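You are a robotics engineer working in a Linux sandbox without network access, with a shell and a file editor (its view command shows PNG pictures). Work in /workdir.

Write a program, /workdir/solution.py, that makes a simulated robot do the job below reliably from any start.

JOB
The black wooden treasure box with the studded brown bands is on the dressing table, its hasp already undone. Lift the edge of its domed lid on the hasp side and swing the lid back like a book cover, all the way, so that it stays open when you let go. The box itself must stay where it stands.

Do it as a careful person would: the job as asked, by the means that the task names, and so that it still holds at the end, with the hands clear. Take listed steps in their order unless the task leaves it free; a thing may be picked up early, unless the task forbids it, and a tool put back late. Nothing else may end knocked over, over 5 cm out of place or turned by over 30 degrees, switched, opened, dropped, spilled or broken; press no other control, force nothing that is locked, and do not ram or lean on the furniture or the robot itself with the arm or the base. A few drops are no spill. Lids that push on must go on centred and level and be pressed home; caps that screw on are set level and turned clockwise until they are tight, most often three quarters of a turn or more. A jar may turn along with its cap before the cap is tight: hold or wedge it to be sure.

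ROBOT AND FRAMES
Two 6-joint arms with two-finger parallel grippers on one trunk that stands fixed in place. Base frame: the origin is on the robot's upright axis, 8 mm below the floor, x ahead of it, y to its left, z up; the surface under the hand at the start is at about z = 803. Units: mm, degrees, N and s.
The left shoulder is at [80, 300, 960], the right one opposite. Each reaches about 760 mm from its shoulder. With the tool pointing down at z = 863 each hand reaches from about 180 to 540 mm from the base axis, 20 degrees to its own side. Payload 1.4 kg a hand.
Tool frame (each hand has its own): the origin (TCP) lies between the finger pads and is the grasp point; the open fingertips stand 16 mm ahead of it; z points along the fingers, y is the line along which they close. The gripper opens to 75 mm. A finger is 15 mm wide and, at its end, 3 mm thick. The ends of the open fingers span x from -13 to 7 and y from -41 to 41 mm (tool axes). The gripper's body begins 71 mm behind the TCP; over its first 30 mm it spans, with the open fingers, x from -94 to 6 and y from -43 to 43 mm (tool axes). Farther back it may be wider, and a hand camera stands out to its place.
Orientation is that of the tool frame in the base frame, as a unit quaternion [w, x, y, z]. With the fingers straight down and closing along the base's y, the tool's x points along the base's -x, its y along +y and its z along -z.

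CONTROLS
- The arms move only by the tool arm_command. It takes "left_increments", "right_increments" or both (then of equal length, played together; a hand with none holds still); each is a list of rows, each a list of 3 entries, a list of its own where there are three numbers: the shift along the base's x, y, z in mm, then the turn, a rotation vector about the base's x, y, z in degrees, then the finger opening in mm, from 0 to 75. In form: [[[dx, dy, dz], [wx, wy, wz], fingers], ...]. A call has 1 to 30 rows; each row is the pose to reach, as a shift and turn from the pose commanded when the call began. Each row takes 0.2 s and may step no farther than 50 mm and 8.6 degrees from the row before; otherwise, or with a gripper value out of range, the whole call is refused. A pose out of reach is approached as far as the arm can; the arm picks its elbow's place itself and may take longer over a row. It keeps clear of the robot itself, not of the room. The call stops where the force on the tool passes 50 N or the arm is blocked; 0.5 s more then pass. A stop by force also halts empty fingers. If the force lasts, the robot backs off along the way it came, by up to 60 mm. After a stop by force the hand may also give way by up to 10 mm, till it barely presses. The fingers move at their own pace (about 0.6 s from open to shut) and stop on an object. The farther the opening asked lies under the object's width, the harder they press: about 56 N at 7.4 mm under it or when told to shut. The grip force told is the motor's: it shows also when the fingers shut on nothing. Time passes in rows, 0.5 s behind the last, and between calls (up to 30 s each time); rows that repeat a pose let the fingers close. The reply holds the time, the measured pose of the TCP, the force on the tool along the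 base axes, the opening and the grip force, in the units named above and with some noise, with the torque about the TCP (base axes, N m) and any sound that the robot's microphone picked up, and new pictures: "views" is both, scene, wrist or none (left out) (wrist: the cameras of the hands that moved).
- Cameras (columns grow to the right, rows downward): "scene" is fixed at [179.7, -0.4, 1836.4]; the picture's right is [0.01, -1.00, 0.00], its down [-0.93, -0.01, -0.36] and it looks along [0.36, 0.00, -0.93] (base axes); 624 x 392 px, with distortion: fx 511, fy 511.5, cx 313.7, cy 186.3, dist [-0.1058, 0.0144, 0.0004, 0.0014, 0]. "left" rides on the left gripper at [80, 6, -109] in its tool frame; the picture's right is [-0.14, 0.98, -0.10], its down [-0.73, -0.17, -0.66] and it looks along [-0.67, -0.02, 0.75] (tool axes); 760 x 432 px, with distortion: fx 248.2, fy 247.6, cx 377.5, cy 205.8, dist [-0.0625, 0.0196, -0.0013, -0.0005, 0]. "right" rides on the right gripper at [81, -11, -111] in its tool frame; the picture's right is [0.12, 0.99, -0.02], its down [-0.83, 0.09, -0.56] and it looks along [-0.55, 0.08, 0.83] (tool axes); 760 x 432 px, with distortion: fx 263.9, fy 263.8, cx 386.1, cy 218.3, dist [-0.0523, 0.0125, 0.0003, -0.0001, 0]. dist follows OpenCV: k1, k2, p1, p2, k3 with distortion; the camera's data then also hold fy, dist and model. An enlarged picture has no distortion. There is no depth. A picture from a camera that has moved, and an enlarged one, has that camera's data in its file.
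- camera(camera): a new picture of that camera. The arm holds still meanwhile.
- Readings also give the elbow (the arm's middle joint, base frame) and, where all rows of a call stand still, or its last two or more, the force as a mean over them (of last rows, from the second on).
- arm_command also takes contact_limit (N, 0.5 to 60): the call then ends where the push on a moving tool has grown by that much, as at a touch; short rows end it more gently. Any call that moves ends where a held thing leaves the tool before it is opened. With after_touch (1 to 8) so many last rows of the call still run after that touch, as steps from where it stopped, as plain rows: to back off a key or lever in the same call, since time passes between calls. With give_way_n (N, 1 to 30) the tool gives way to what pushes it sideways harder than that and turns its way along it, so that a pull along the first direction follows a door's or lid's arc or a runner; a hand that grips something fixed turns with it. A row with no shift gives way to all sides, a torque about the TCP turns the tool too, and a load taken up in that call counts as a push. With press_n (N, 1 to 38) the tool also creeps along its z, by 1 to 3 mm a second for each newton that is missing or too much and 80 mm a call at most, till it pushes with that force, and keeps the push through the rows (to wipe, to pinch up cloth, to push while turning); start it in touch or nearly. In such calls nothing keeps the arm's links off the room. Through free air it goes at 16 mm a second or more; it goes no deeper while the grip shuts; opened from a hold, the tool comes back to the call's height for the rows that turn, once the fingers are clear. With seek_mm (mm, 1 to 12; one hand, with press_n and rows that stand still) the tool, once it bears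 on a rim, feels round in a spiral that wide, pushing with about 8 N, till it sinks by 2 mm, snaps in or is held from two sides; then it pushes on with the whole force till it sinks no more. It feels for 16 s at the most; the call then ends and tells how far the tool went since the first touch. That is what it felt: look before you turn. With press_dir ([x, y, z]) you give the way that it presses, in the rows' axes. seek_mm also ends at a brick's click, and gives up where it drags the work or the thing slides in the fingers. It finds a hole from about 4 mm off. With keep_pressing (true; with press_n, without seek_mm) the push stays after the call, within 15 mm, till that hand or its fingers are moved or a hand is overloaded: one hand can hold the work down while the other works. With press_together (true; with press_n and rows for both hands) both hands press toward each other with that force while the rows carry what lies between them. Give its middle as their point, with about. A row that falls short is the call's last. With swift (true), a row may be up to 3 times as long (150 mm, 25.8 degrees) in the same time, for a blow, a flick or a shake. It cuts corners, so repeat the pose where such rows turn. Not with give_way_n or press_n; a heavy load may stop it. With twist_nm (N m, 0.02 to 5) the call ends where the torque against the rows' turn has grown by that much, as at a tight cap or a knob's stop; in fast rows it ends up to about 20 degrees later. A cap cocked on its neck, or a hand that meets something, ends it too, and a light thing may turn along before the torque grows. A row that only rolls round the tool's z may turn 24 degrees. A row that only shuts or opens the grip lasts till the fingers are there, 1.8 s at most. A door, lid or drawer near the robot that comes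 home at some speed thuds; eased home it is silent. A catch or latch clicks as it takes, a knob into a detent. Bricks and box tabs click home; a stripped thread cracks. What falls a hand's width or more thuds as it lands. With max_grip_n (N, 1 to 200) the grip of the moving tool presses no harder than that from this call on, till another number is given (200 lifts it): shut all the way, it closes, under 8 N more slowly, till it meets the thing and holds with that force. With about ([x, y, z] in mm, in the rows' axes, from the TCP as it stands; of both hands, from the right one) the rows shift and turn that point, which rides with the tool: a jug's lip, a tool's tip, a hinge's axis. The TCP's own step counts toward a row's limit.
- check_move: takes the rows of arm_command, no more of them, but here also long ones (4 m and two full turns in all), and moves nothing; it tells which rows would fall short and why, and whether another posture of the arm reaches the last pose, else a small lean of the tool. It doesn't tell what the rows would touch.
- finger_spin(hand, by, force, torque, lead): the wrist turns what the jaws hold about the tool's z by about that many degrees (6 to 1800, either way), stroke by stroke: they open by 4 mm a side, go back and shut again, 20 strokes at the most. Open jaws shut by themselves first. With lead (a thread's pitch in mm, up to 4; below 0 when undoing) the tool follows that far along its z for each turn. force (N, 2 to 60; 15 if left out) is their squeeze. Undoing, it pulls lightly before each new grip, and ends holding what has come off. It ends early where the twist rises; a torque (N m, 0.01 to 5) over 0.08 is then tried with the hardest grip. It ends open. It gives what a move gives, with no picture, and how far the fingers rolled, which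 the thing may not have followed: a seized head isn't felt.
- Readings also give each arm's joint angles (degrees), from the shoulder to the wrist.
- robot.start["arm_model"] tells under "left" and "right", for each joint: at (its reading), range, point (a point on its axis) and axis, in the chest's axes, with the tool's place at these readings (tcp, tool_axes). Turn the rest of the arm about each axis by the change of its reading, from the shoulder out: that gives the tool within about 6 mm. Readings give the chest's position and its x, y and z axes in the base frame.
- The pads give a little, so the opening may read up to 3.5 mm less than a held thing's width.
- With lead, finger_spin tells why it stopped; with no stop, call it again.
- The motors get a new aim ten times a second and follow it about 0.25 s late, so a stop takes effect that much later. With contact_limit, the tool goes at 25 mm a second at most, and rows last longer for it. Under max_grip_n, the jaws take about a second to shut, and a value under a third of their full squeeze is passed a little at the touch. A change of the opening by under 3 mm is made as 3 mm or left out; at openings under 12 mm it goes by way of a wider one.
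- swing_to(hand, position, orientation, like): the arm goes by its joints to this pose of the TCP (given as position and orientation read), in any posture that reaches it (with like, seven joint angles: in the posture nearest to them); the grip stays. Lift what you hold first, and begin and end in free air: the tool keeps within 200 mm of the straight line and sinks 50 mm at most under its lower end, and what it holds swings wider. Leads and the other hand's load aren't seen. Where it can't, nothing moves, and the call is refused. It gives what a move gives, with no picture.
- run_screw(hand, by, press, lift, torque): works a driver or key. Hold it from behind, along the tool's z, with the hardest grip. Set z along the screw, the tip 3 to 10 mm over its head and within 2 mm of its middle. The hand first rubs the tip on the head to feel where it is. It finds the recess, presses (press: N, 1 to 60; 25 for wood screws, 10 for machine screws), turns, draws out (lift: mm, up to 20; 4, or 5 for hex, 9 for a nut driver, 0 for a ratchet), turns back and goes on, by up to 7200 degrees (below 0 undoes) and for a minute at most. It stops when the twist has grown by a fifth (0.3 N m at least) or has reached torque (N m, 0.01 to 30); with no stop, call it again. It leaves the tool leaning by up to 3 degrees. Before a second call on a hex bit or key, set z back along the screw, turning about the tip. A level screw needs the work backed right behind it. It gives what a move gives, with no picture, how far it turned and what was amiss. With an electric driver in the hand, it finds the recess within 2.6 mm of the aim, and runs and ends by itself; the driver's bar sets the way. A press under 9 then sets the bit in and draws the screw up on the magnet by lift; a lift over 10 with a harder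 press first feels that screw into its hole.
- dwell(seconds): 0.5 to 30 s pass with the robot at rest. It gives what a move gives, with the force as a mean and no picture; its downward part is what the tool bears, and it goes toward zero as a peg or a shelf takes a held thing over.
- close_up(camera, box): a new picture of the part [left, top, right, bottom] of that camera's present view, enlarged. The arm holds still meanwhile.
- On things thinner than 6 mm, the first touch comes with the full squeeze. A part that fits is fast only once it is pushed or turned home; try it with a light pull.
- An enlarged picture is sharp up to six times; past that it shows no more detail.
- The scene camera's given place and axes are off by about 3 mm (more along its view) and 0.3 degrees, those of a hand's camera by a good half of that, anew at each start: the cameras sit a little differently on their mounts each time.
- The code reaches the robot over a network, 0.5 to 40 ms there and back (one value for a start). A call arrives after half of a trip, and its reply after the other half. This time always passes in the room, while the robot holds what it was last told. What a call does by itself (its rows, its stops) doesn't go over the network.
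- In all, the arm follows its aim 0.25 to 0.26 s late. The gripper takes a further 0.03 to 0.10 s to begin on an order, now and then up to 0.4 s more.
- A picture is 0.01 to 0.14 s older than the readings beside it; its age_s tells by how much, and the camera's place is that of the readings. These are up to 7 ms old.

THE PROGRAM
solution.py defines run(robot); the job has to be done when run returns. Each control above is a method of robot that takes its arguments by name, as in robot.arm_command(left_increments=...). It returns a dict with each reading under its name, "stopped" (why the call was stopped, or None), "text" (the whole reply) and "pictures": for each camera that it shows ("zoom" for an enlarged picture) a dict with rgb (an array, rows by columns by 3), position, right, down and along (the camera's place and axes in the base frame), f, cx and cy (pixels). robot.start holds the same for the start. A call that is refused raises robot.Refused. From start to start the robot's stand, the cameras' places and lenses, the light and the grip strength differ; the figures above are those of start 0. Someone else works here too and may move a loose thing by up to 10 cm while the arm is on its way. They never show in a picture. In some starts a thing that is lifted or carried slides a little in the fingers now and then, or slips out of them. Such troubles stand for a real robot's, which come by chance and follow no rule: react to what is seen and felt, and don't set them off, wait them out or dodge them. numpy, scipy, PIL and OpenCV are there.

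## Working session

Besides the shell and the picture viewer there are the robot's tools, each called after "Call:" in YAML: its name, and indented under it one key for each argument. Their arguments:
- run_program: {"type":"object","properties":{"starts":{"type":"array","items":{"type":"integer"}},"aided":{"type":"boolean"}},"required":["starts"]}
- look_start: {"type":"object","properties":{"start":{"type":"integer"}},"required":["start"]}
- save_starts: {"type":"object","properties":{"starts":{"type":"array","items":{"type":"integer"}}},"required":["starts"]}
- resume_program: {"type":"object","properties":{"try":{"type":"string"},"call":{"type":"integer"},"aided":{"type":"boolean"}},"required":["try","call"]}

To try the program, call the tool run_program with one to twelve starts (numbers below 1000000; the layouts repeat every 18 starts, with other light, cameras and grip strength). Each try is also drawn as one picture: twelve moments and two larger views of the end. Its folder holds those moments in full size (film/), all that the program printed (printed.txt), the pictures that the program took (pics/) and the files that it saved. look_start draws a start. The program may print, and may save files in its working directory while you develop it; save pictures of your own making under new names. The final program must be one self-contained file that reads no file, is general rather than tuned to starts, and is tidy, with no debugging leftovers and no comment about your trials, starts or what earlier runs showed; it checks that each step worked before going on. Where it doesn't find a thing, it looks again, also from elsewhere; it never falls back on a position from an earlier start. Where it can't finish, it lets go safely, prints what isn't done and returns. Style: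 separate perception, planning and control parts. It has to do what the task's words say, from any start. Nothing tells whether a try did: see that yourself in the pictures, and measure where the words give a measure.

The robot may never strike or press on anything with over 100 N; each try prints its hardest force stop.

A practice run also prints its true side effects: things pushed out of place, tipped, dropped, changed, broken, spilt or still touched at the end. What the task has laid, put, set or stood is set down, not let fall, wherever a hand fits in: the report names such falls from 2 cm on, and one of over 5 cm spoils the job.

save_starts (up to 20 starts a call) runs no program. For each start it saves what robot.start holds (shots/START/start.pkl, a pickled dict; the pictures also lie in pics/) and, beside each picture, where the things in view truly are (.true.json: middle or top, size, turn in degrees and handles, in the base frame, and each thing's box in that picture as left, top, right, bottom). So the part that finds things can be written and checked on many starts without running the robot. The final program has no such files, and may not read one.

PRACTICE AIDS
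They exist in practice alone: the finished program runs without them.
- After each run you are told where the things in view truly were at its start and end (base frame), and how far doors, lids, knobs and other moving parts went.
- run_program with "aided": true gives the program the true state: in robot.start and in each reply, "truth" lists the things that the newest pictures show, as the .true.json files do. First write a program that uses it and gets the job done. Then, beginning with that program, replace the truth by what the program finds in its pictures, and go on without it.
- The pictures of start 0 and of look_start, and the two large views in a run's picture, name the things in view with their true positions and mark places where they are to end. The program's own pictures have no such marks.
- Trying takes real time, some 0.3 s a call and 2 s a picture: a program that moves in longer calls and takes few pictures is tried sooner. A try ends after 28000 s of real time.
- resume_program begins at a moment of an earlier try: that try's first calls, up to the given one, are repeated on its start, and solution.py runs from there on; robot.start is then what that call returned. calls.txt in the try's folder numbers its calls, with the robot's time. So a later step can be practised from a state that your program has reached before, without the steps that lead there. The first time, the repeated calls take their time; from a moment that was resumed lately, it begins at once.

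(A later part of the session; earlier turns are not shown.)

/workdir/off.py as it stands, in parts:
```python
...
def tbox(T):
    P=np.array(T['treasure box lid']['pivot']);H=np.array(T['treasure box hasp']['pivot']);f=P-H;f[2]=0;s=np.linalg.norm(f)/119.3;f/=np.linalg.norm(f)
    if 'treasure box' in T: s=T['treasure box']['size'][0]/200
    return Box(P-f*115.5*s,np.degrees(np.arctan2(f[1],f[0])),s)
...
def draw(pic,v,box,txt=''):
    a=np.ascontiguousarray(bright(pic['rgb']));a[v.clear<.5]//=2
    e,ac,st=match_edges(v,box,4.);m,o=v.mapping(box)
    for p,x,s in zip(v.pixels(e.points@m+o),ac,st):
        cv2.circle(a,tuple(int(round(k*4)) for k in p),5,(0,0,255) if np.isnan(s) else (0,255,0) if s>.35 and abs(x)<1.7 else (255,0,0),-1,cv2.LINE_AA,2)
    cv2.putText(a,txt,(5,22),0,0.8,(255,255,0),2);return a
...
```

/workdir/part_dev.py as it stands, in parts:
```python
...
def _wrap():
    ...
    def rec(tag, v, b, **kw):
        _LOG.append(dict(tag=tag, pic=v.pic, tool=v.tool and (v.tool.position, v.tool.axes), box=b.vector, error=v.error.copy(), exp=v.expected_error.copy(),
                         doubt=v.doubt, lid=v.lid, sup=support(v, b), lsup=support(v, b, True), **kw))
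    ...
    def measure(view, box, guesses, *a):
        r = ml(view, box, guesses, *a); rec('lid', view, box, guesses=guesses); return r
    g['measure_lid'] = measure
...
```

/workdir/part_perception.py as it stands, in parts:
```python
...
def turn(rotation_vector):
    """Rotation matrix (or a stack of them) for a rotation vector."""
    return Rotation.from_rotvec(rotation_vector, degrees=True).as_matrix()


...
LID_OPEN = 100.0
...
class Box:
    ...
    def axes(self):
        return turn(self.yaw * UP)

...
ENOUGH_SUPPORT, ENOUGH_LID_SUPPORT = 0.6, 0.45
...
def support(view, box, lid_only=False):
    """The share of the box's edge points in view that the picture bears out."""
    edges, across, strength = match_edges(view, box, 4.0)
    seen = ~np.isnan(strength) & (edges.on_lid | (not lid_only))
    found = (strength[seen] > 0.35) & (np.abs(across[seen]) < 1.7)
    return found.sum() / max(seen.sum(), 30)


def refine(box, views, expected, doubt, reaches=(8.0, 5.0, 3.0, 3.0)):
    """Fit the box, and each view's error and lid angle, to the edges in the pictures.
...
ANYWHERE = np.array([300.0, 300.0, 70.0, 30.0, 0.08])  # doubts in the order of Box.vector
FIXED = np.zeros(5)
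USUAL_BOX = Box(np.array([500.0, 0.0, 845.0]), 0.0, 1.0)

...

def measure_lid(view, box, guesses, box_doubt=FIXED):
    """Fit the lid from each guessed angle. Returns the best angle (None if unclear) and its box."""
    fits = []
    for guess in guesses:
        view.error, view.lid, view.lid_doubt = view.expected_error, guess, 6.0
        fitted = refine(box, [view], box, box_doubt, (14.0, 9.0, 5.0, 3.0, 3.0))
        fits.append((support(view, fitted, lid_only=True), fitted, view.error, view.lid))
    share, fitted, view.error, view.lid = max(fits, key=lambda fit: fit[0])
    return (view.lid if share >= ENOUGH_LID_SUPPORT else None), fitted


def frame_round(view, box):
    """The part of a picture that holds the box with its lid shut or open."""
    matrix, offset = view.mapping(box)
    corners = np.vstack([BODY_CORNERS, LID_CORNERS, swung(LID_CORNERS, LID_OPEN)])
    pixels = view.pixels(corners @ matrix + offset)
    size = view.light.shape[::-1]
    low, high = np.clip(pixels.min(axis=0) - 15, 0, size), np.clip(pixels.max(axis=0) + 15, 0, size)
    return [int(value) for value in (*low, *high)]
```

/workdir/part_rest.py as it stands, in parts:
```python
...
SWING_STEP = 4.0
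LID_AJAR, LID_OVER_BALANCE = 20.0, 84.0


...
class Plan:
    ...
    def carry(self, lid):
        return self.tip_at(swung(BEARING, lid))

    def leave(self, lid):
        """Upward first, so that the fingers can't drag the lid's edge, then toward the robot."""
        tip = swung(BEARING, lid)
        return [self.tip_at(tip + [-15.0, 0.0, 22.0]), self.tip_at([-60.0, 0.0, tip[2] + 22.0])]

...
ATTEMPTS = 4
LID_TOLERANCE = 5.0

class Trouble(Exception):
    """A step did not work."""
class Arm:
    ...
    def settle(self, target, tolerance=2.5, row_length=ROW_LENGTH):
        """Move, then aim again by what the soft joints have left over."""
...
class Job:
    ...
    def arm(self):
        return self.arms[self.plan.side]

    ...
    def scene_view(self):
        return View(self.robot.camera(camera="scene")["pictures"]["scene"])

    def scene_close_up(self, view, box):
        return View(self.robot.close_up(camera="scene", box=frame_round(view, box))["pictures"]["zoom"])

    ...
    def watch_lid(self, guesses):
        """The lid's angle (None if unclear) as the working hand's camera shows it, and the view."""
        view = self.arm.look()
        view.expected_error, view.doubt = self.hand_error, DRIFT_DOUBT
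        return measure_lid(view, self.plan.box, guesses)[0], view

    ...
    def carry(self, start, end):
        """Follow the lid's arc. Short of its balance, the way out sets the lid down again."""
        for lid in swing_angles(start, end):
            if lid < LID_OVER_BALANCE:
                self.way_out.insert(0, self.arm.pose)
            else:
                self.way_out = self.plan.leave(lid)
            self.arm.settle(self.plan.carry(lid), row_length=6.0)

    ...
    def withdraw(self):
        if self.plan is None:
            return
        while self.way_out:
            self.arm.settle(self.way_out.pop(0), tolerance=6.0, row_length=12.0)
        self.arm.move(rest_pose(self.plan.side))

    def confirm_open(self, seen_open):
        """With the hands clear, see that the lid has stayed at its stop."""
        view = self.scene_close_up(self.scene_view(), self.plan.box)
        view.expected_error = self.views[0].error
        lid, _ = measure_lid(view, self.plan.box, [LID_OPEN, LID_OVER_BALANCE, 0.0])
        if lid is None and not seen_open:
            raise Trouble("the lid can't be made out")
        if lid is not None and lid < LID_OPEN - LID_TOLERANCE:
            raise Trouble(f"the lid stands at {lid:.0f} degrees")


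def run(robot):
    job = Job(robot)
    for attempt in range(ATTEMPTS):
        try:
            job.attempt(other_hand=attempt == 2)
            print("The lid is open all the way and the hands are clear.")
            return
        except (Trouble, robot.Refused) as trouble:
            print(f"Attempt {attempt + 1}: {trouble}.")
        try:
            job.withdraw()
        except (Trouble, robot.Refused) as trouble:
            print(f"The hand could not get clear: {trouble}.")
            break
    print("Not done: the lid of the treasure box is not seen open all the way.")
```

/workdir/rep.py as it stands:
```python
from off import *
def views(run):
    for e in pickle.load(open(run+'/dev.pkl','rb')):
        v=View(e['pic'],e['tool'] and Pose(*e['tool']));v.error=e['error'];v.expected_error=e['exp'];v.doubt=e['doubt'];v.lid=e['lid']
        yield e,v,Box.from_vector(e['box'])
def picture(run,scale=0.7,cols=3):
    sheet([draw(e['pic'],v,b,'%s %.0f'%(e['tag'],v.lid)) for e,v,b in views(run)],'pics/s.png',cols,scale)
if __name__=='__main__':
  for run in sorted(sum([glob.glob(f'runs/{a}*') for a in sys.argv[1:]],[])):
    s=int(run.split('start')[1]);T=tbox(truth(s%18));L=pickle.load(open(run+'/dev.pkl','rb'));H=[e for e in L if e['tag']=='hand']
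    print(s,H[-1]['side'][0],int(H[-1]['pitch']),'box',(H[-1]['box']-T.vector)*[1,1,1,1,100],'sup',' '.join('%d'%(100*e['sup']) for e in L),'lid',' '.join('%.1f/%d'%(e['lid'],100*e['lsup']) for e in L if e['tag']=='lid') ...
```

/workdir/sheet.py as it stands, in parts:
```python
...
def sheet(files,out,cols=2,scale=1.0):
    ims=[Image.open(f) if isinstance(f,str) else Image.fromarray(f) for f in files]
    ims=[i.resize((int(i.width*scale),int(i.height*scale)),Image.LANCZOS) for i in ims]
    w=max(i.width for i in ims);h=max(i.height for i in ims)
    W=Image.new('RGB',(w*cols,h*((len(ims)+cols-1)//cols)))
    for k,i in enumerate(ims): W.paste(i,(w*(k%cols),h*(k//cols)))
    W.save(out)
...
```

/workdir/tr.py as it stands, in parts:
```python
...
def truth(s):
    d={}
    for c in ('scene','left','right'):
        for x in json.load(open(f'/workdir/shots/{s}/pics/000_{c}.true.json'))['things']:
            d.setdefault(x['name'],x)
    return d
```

Call:
run_program:
  starts: [1,2,9]

```text
start 1: the program ran to its end; ended at 68 s after 65 calls; force stops 0; side effects: none; picture: runs/008_start1/film.png
truly, at the start (base frame, mm): treasure box lid middle [567.0, 23.0, 889.0], turned to -0.0 degrees (shut 0.0, open 100.0); dry shampoo can cap middle [615.0, -249.0, 872.0], turned -110.0 degrees; dry shampoo can middle [615.0, -249.0, 817.0], turned -110.0 degrees; no smoking sign middle [473.0, -499.0, 773.0], turned -99.0 degrees; charging cable plug middle [392.0, -529.0, 776.0], turned 101.0 degrees; white charging cable middle [430.0, -551.0, 776.0]; no entry sign middle [492.0, -535.0, 774.0], turned -101.0 degrees; mascara cap middle [624.0, -461.0, 851.0], turned -144.0 degrees; portable radio speaker middle [658.0, 389.0,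 792.0], turned -90.0 degrees; treasure box hasp middle [477.0, 29.0, 883.0], turned to 100.0 degrees (shut 0.0, open 100.0); silver mascara middle [624.0, -461.0, 819.0], turned -144.0 degrees; charging cable plug middle [448.0, -581.0, 778.0], turned -107.0 degrees; setting spray middle [703.0, -366.0, 928.0], turned -137.0 degrees; curler handle middle [685.0, -430.0, 881.0], turned to -0.0 degrees (shut 0.0, open 15.0); roll-on cap middle [678.0, -152.0, 853.0], turned -169.0 degrees; powder jar middle [722.0, -304.0, 886.0], turned -94.0 degrees
truly, at the end (base frame, mm): treasure box lid middle [663.0, 16.0, 924.0], turned to 100.0 degrees (shut 0.0, open 100.0); charging cable plug middle [392.0, -529.0, 776.0], turned 101.0 degrees; no smoking sign middle [473.0, -499.0, 773.0], turned -99.0 degrees; dry shampoo can cap middle [615.0, -249.0, 872.0], turned -110.0 degrees; white charging cable middle [430.0, -551.0, 776.0]; no entry sign middle [492.0, -535.0, 774.0], turned -101.0 degrees; charging cable plug middle [448.0, -581.0, 778.0], turned -107.0 degrees; mascara cap middle [624.0, -461.0, 851.0], turned -144.0 degrees; dry shampoo can middle [615.0, -249.0, 817.0], turned -110.0 degrees; speaker play button middle [633.0, 375.0, 814.0], slid to -0.0 (shut 0.0, open 2.0); speaker power button middle [633.0, 404.0, 814.0], slid to -0.0 (shut 0.0, open 2.0); silver mascara middle [624.0, -461.0, 819.0], turned -144.0 degrees; setting spray cap middle [703.0, -366.0, 992.0], turned -137.0 degrees; setting spray middle [703.0, -366.0, 928.0], turned -137.0 degrees; curler handle middle [685.0, -430.0, 881.0], turned to -0.0 degrees (shut 0.0, open 15.0); portable radio speaker middle [658.0, 389.0, 792.0], turned -90.0 degrees
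truly, parts that move: treasure box lid turns from 0 (shut) to 100 (open) degrees: -0 at the start, -0 to 100 on the way, 100 at the end; treasure box hasp turns from 0 (shut) to 100 (open) degrees: 100 at the start, 100 to 100 on the way, 100 at the end; curler handle turns from 0 (shut) to 15 (open) degrees: -0 at the start, -0 to -0 on the way, -0 at the end; speaker play button slides from 0 (shut) to 2 (open) mm: -0 at the start, -0 to -0 on the way, -0 at the end; speaker power button slides from 0 (shut) to 2 (open) mm: -0 at the start, -0 to -0 on the way, -0 at the end; wide table drawer slides from 0 (shut) to 289 (open) mm: -0 at the start, -0 to -0 on the way, -0 at the end; peach perfume bottle spray button slides from 0 (shut) to 4 (open) mm: -0 at the start, -0 to -0 on the way, -0 at the end; lotion pump slides from 0 (shut) to 9 (open) mm: -0 at the start, -0 to -0 on the way, -0 at the end
The lid is open all the way and the hands are clear.

start 2: the program ran to its end; ended at 74 s after 70 calls; force stops 0; side effects: none; picture: runs/008_start2/film.png
truly, at the start (base frame, mm): treasure box lid middle [534.0, 47.0, 929.0], turned to -0.0 degrees (shut 0.0, open 100.0); mascara cap middle [517.0, -463.0, 824.0], turned -86.0 degrees; no smoking sign middle [447.0, -493.0, 812.0], turned -98.0 degrees; silver mascara middle [547.0, -459.0, 823.0], turned -86.0 degrees; speaker play button middle [597.0, 413.0, 854.0], slid to -0.0 (shut 0.0, open 2.0); charging cable plug middle [364.0, -526.0, 816.0], turned 102.0 degrees; dry shampoo can middle [616.0, -204.0, 857.0], turned -159.0 degrees; dry shampoo can cap middle [616.0, -204.0, 915.0], turned -159.0 degrees; speaker power button middle [596.0, 442.0, 854.0], slid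 to -0.0 (shut 0.0, open 2.0); no entry sign middle [467.0, -530.0, 813.0], turned -100.0 degrees; white charging cable middle [403.0, -548.0, 815.0]; treasure box hasp middle [444.0, 52.0, 922.0], turned to 100.0 degrees (shut 0.0, open 100.0); portable radio speaker middle [622.0, 428.0, 832.0], turned -89.0 degrees; curler handle middle [638.0, -423.0, 923.0], turned to -0.0 degrees (shut 0.0, open 15.0); charging cable plug middle [422.0, -578.0, 817.0], turned -106.0 degrees; eyelash curler middle [646.0, -436.0, 935.0], turned -141.0 degrees
truly, at the end (base frame, mm): treasure box lid middle [627.0, 42.0, 964.0], turned to 100.0 degrees (shut 0.0, open 100.0); charging cable plug middle [364.0, -526.0, 816.0], turned 102.0 degrees; no smoking sign middle [447.0, -493.0, 812.0], turned -98.0 degrees; mascara cap middle [517.0, -463.0, 824.0], turned -86.0 degrees; white charging cable middle [403.0, -548.0, 815.0]; no entry sign middle [467.0, -530.0, 813.0], turned -100.0 degrees; silver mascara middle [547.0, -459.0, 823.0], turned -86.0 degrees; charging cable plug middle [422.0, -578.0, 817.0], turned -106.0 degrees; speaker play button middle [597.0, 413.0, 854.0], slid to -0.0 (shut 0.0, open 2.0); dry shampoo can cap middle [616.0, -204.0, 915.0], turned -159.0 degrees; speaker power button middle [596.0, 442.0, 854.0], slid to -0.0 (shut 0.0, open 2.0); curler handle middle [638.0, -423.0, 923.0], turned to -0.0 degrees (shut 0.0, open 15.0); dry shampoo can middle [616.0, -204.0, 857.0], turned -159.0 degrees; eyelash curler middle [646.0, -436.0, 935.0], turned -141.0 degrees; portable radio speaker middle [622.0, 428.0, 832.0], turned -89.0 degrees; setting spray middle [682.0, -351.0, 972.0], turned -136.0 degrees
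truly, parts that move: treasure box lid turns from 0 (shut) to 100 (open) degrees: -0 at the start, -0 to 100 on the way, 100 at the end; speaker play button slides from 0 (shut) to 2 (open) mm: -0 at the start, -0 to -0 on the way, -0 at the end; speaker power button slides from 0 (shut) to 2 (open) mm: -0 at the start, -0 to -0 on the way, -0 at the end; treasure box hasp turns from 0 (shut) to 100 (open) degrees: 100 at the start, 100 to 100 on the way, 100 at the end; curler handle turns from 0 (shut) to 15 (open) degrees: -0 at the start, -0 to -0 on the way, -0 at the end; wide table drawer slides from 0 (shut) to 298 (open) mm: -0 at the start, -0 to -0 on the way, -0 at the end; lotion pump slides from 0 (shut) to 10 (open) mm: -0 at the start, -0 to -0 on the way, -0 at the end; peach perfume bottle spray button slides from 0 (shut) to 4 (open) mm: -0 at the start, -0 to -0 on the way, -0 at the end
The lid is open all the way and the hands are clear.

start 9: the program ran to its end; ended at 72 s after 68 calls; force stops 0; side effects: none; picture: runs/008_start9/film.png
truly, at the start (base frame, mm): treasure box lid middle [611.0, 47.0, 808.0], turned to -0.0 degrees (shut 0.0, open 100.0); treasure box hasp middle [536.0, 40.0, 802.0], turned to 100.0 degrees (shut 0.0, open 100.0); treasure box middle [606.0, 47.0, 749.0], turned -84.0 degrees
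truly, at the end (base frame, mm): treasure box lid middle [691.0, 55.0, 837.0], turned to 100.0 degrees (shut 0.0, open 100.0); charging cable plug middle [540.0, -475.0, 713.0], turned 111.0 degrees; speaker play button middle [615.0, 374.0, 747.0], slid to -0.0 (shut 0.0, open 1.0); speaker power button middle [611.0, 400.0, 747.0], slid to -0.0 (shut 0.0, open 1.0); white charging cable middle [578.0, -489.0, 713.0]; portable radio speaker middle [635.0, 391.0, 728.0], turned -80.0 degrees; no smoking sign middle [608.0, -435.0, 710.0], turned -89.0 degrees; pink body mist cap middle [730.0, 347.0, 902.0], turned -57.0 degrees; square perfume bottle cap middle [726.0, 302.0, 879.0], turned -79.0 degrees
truly, parts that move: treasure box lid turns from 0 (shut) to 100 (open) degrees: -0 at the start, -0 to 100 on the way, 100 at the end; treasure box hasp turns from 0 (shut) to 100 (open) degrees: 100 at the start, 100 to 100 on the way, 100 at the end; speaker play button slides from 0 (shut) to 1 (open) mm: -0 at the start, -0 to -0 on the way, -0 at the end; speaker power button slides from 0 (shut) to 1 (open) mm: -0 at the start, -0 to -0 on the way, -0 at the end; wide table drawer slides from 0 (shut) to 263 (open) mm: -0 at the start, -0 to -0 on the way, -0 at the end; lotion pump slides from 0 (shut) to 8 (open) mm: -0 at the start, -0 to -0 on the way, -0 at the end
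The lid is open all the way and the hands are clear.
```

```bash
cd /workdir; python3 rep.py 008; python3 -c "
from rep import *
picture('runs/008_start9',0.6,3)
print('expected open-lid middle if box unmoved:')
for s in range(18):
    l=truth(s)['treasure box lid'];P=np.array(l['pivot']);b=tbox(truth(s));print(s,(P+turn(100*b.axes[:,1])@(np.array(l['centre'])-P))[:2].round().astype(int),end='; ')
"
```

```text
1 l 14 box [-7.6 -1.  10.8 -0.2 -0.7] sup 83 93 96 88 97 93 93 lid 0.1/78 19.0/92 100.7/88 100.1/86 d [-3  6  3] [ 3  7 -1] [ 0  5 -3] [ 0  4 -6] [-3 -1 -8]
2 l 14 box [ 0.  -6.1 -5.8 -0.3  1.6] sup 98 95 97 97 99 89 77 94 lid 0.2/93 19.9/97 87.5/82 96.5/67 99.3/91 d [ 0 -4  0] [-8 -4  0] [-8 -7 -1] [-11  -5  -2] [ -6 -10   2] [-9 -8  1]
9 l 14 box [ 3.  -0.2 -7.6  0.6  0.9] sup 98 93 96 92 99 93 96 lid 0.1/82 20.0/96 98.5/89 99.9/93 d [-4  2 -1] [-12   2   0] [-12  -2  -2] [-11  -1  -3] [-12  -8  -1]
expected open-lid middle if box unmoved:
0 [659  77]; 1 [662  16]; 2 [631  42]; 3 [615 -10]; 4 [660  76]; 5 [668 -50]; 6 [671 -83]; 7 [632 -49]; 8 [591  74]; 9 [692  54]; 10 [575  96]; 11 [607 -79]; 12 [ 653 -148]; 13 [679 -17]; 14 [657  61]; 15 [643 -43]; 16 [677 -34]; 17 [660  61]; 
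```

View /workdir/pics/s.png

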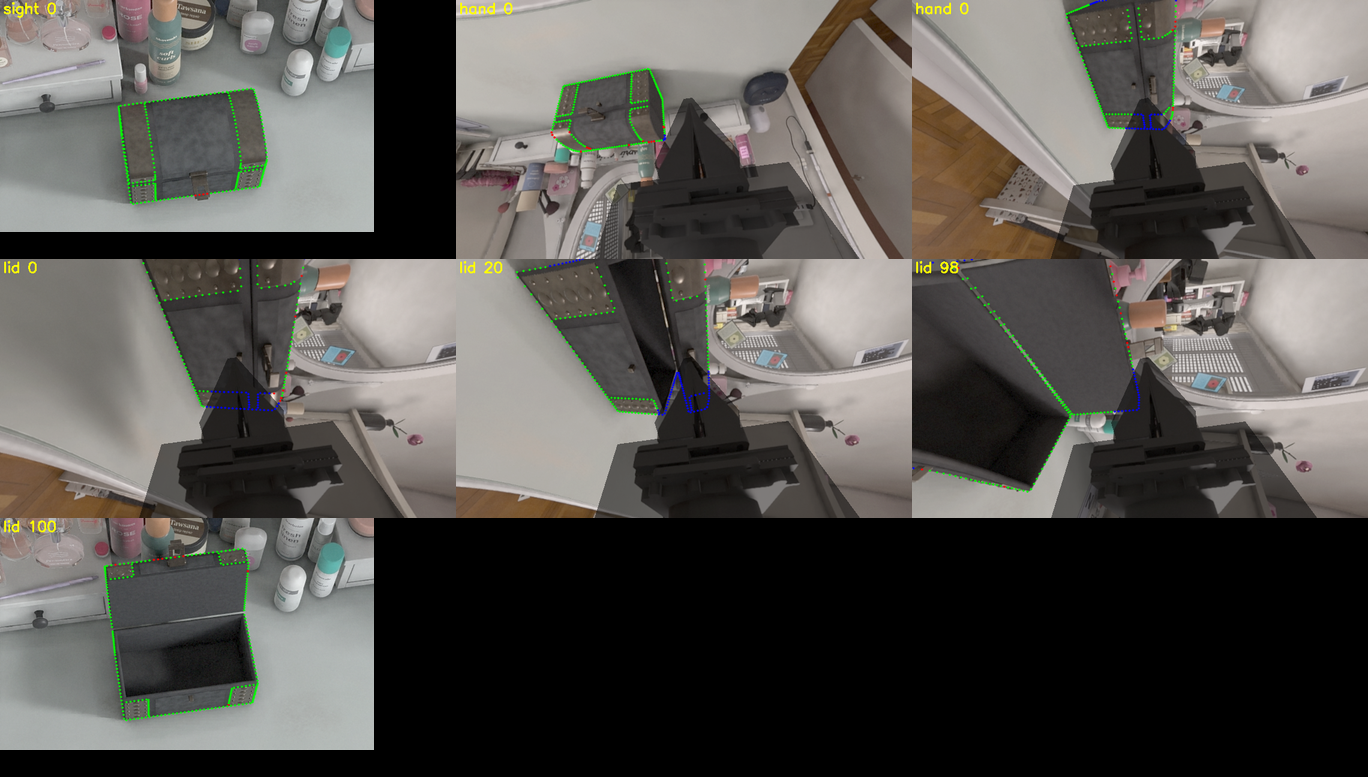

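```bash
cd /workdir; python3 -c "
from rep import *
ims=[draw(e['pic'],v,b,'%s %.0f'%(e['tag'],v.lid))[0:330,130:650] for e,v,b in views('runs/008_start2')]
sheet(ims[3:7],'pics/s.png',2,1.3)
"
```

```text
(no output)
```

View /workdir/pics/s.png

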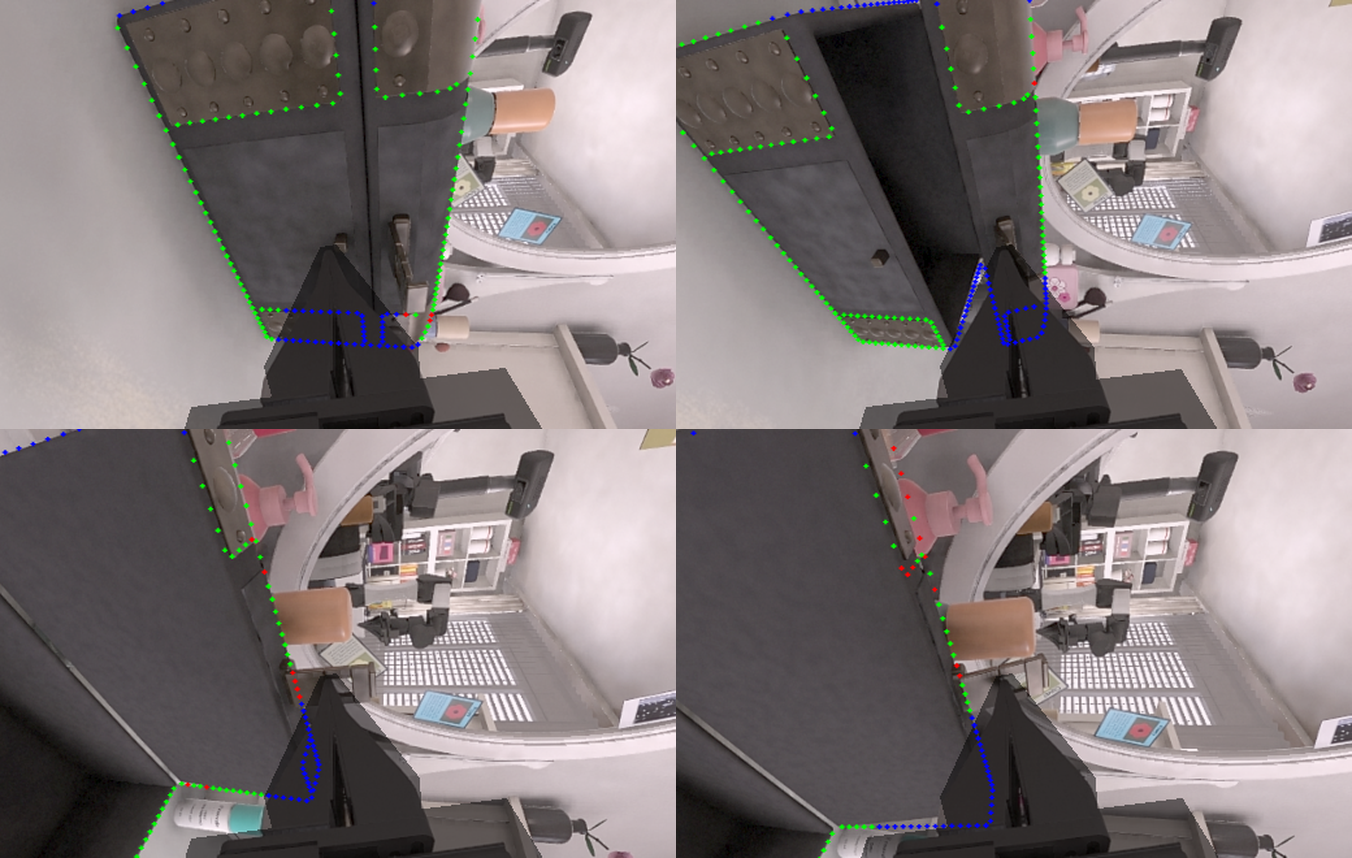

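```bash
cd /workdir; python3 - <<'E'
s=open('part_rest.py').read()
s=s.replace("LID_AJAR, LID_OVER_BALANCE = 20.0, 84.0\n","LID_AJAR, LID_BALANCE, LID_LEANING = 20.0, 76.0, 84.0  # past its balance the lid can't fall shut\nFOLLOW_THROUGH = 2.0\n")
s=s.replace("if lid < LID_OVER_BALANCE:","if lid < LID_BALANCE:").replace("LID_OVER_BALANCE","LID_LEANING")
s=s.replace("self.carry(LID_LEANING, LID_OPEN)","self.carry(LID_LEANING, LID_OPEN + FOLLOW_THROUGH)")
s=s.replace("LID_TOLERANCE = 5.0","LID_TOLERANCE = 4.0")
a=s.index("    def confirm_open");b=s.index("def run(")
s=s[:a]+'''    def lid_from_above(self):
        view = self.scene_close_up(self.scene_view(), self.plan.box)
        return measure_lid(view, self.plan.box, [LID_OPEN, LID_LEANING, 0.0], NEARBY)

    def push_home(self, lid):
        """Return to a lid that leans back short of its stop."""
        start = lid - 2 * SWING_STEP
        for pose in reversed(self.plan.leave(start)):
            self.arm.settle(pose, tolerance=6.0)
            self.way_out.insert(0, pose)
        self.carry(start, LID_OPEN + 2 * FOLLOW_THROUGH)
        self.withdraw()

    def confirm_open(self, seen_open):
        """With the hands clear, see that the lid has stayed at its stop."""
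        lid = self.lid_from_above()
        if lid is not None and LID_AJAR < lid < LID_OPEN - LID_TOLERANCE:
            self.push_home(lid)
            lid = self.lid_from_above()
        if lid is None and not seen_open:
            raise Trouble("the lid can't be made out")
        if lid is not None and lid < LID_OPEN - LID_TOLERANCE:
            raise Trouble(f"the lid stands at {lid:.0f} degrees")


'''+s[b:]
s=s.replace("measure_lid(view, self.plan.box, guesses)[0], view","measure_lid(view, self.plan.box, guesses), view")
open('part_rest.py','w').write(s)
s=open('part_perception.py').read()
s=s.replace("FIXED = np.zeros(5)\n","NEARBY = np.array([8.0, 8.0, 8.0, 3.0, 0.0])\nFIXED = np.zeros(5)\n")
a=s.index("def measure_lid");b=s.index("def frame_round")
s=s[:a]+'''def measure_lid(view, box, guesses, box_doubt=FIXED):
    """Fit the lid from each guessed angle. Returns the best angle, or None if none is borne out."""
    fits = []
    for guess in guesses:
        view.error, view.lid, view.lid_doubt = view.expected_error, guess, 6.0
        fitted = refine(box, [view], box, box_doubt, (20.0, 14.0, 9.0, 5.0, 3.0, 3.0))
        fits.append((support(view, fitted, lid_only=True), view.error, view.lid))
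    share, view.error, view.lid = max(fits, key=lambda fit: fit[0])
    return view.lid if share >= ENOUGH_LID_SUPPORT else None


'''+s[b:]
open('part_perception.py','w').write(s)
s=open('part_dev.py').read()
s=s.replace("rec('lid', view, box, guesses=guesses); return r","rec('lid', view, refine(box, [view], box, a[0]) if a else box, guesses=guesses, box0=box.vector, res=r); return r")
open('part_dev.py','w').write(s)
E
cat part_perception.py part_rest.py part_dev.py > solution.py; python3 -c "import solution"
```

```text
(no output)
```

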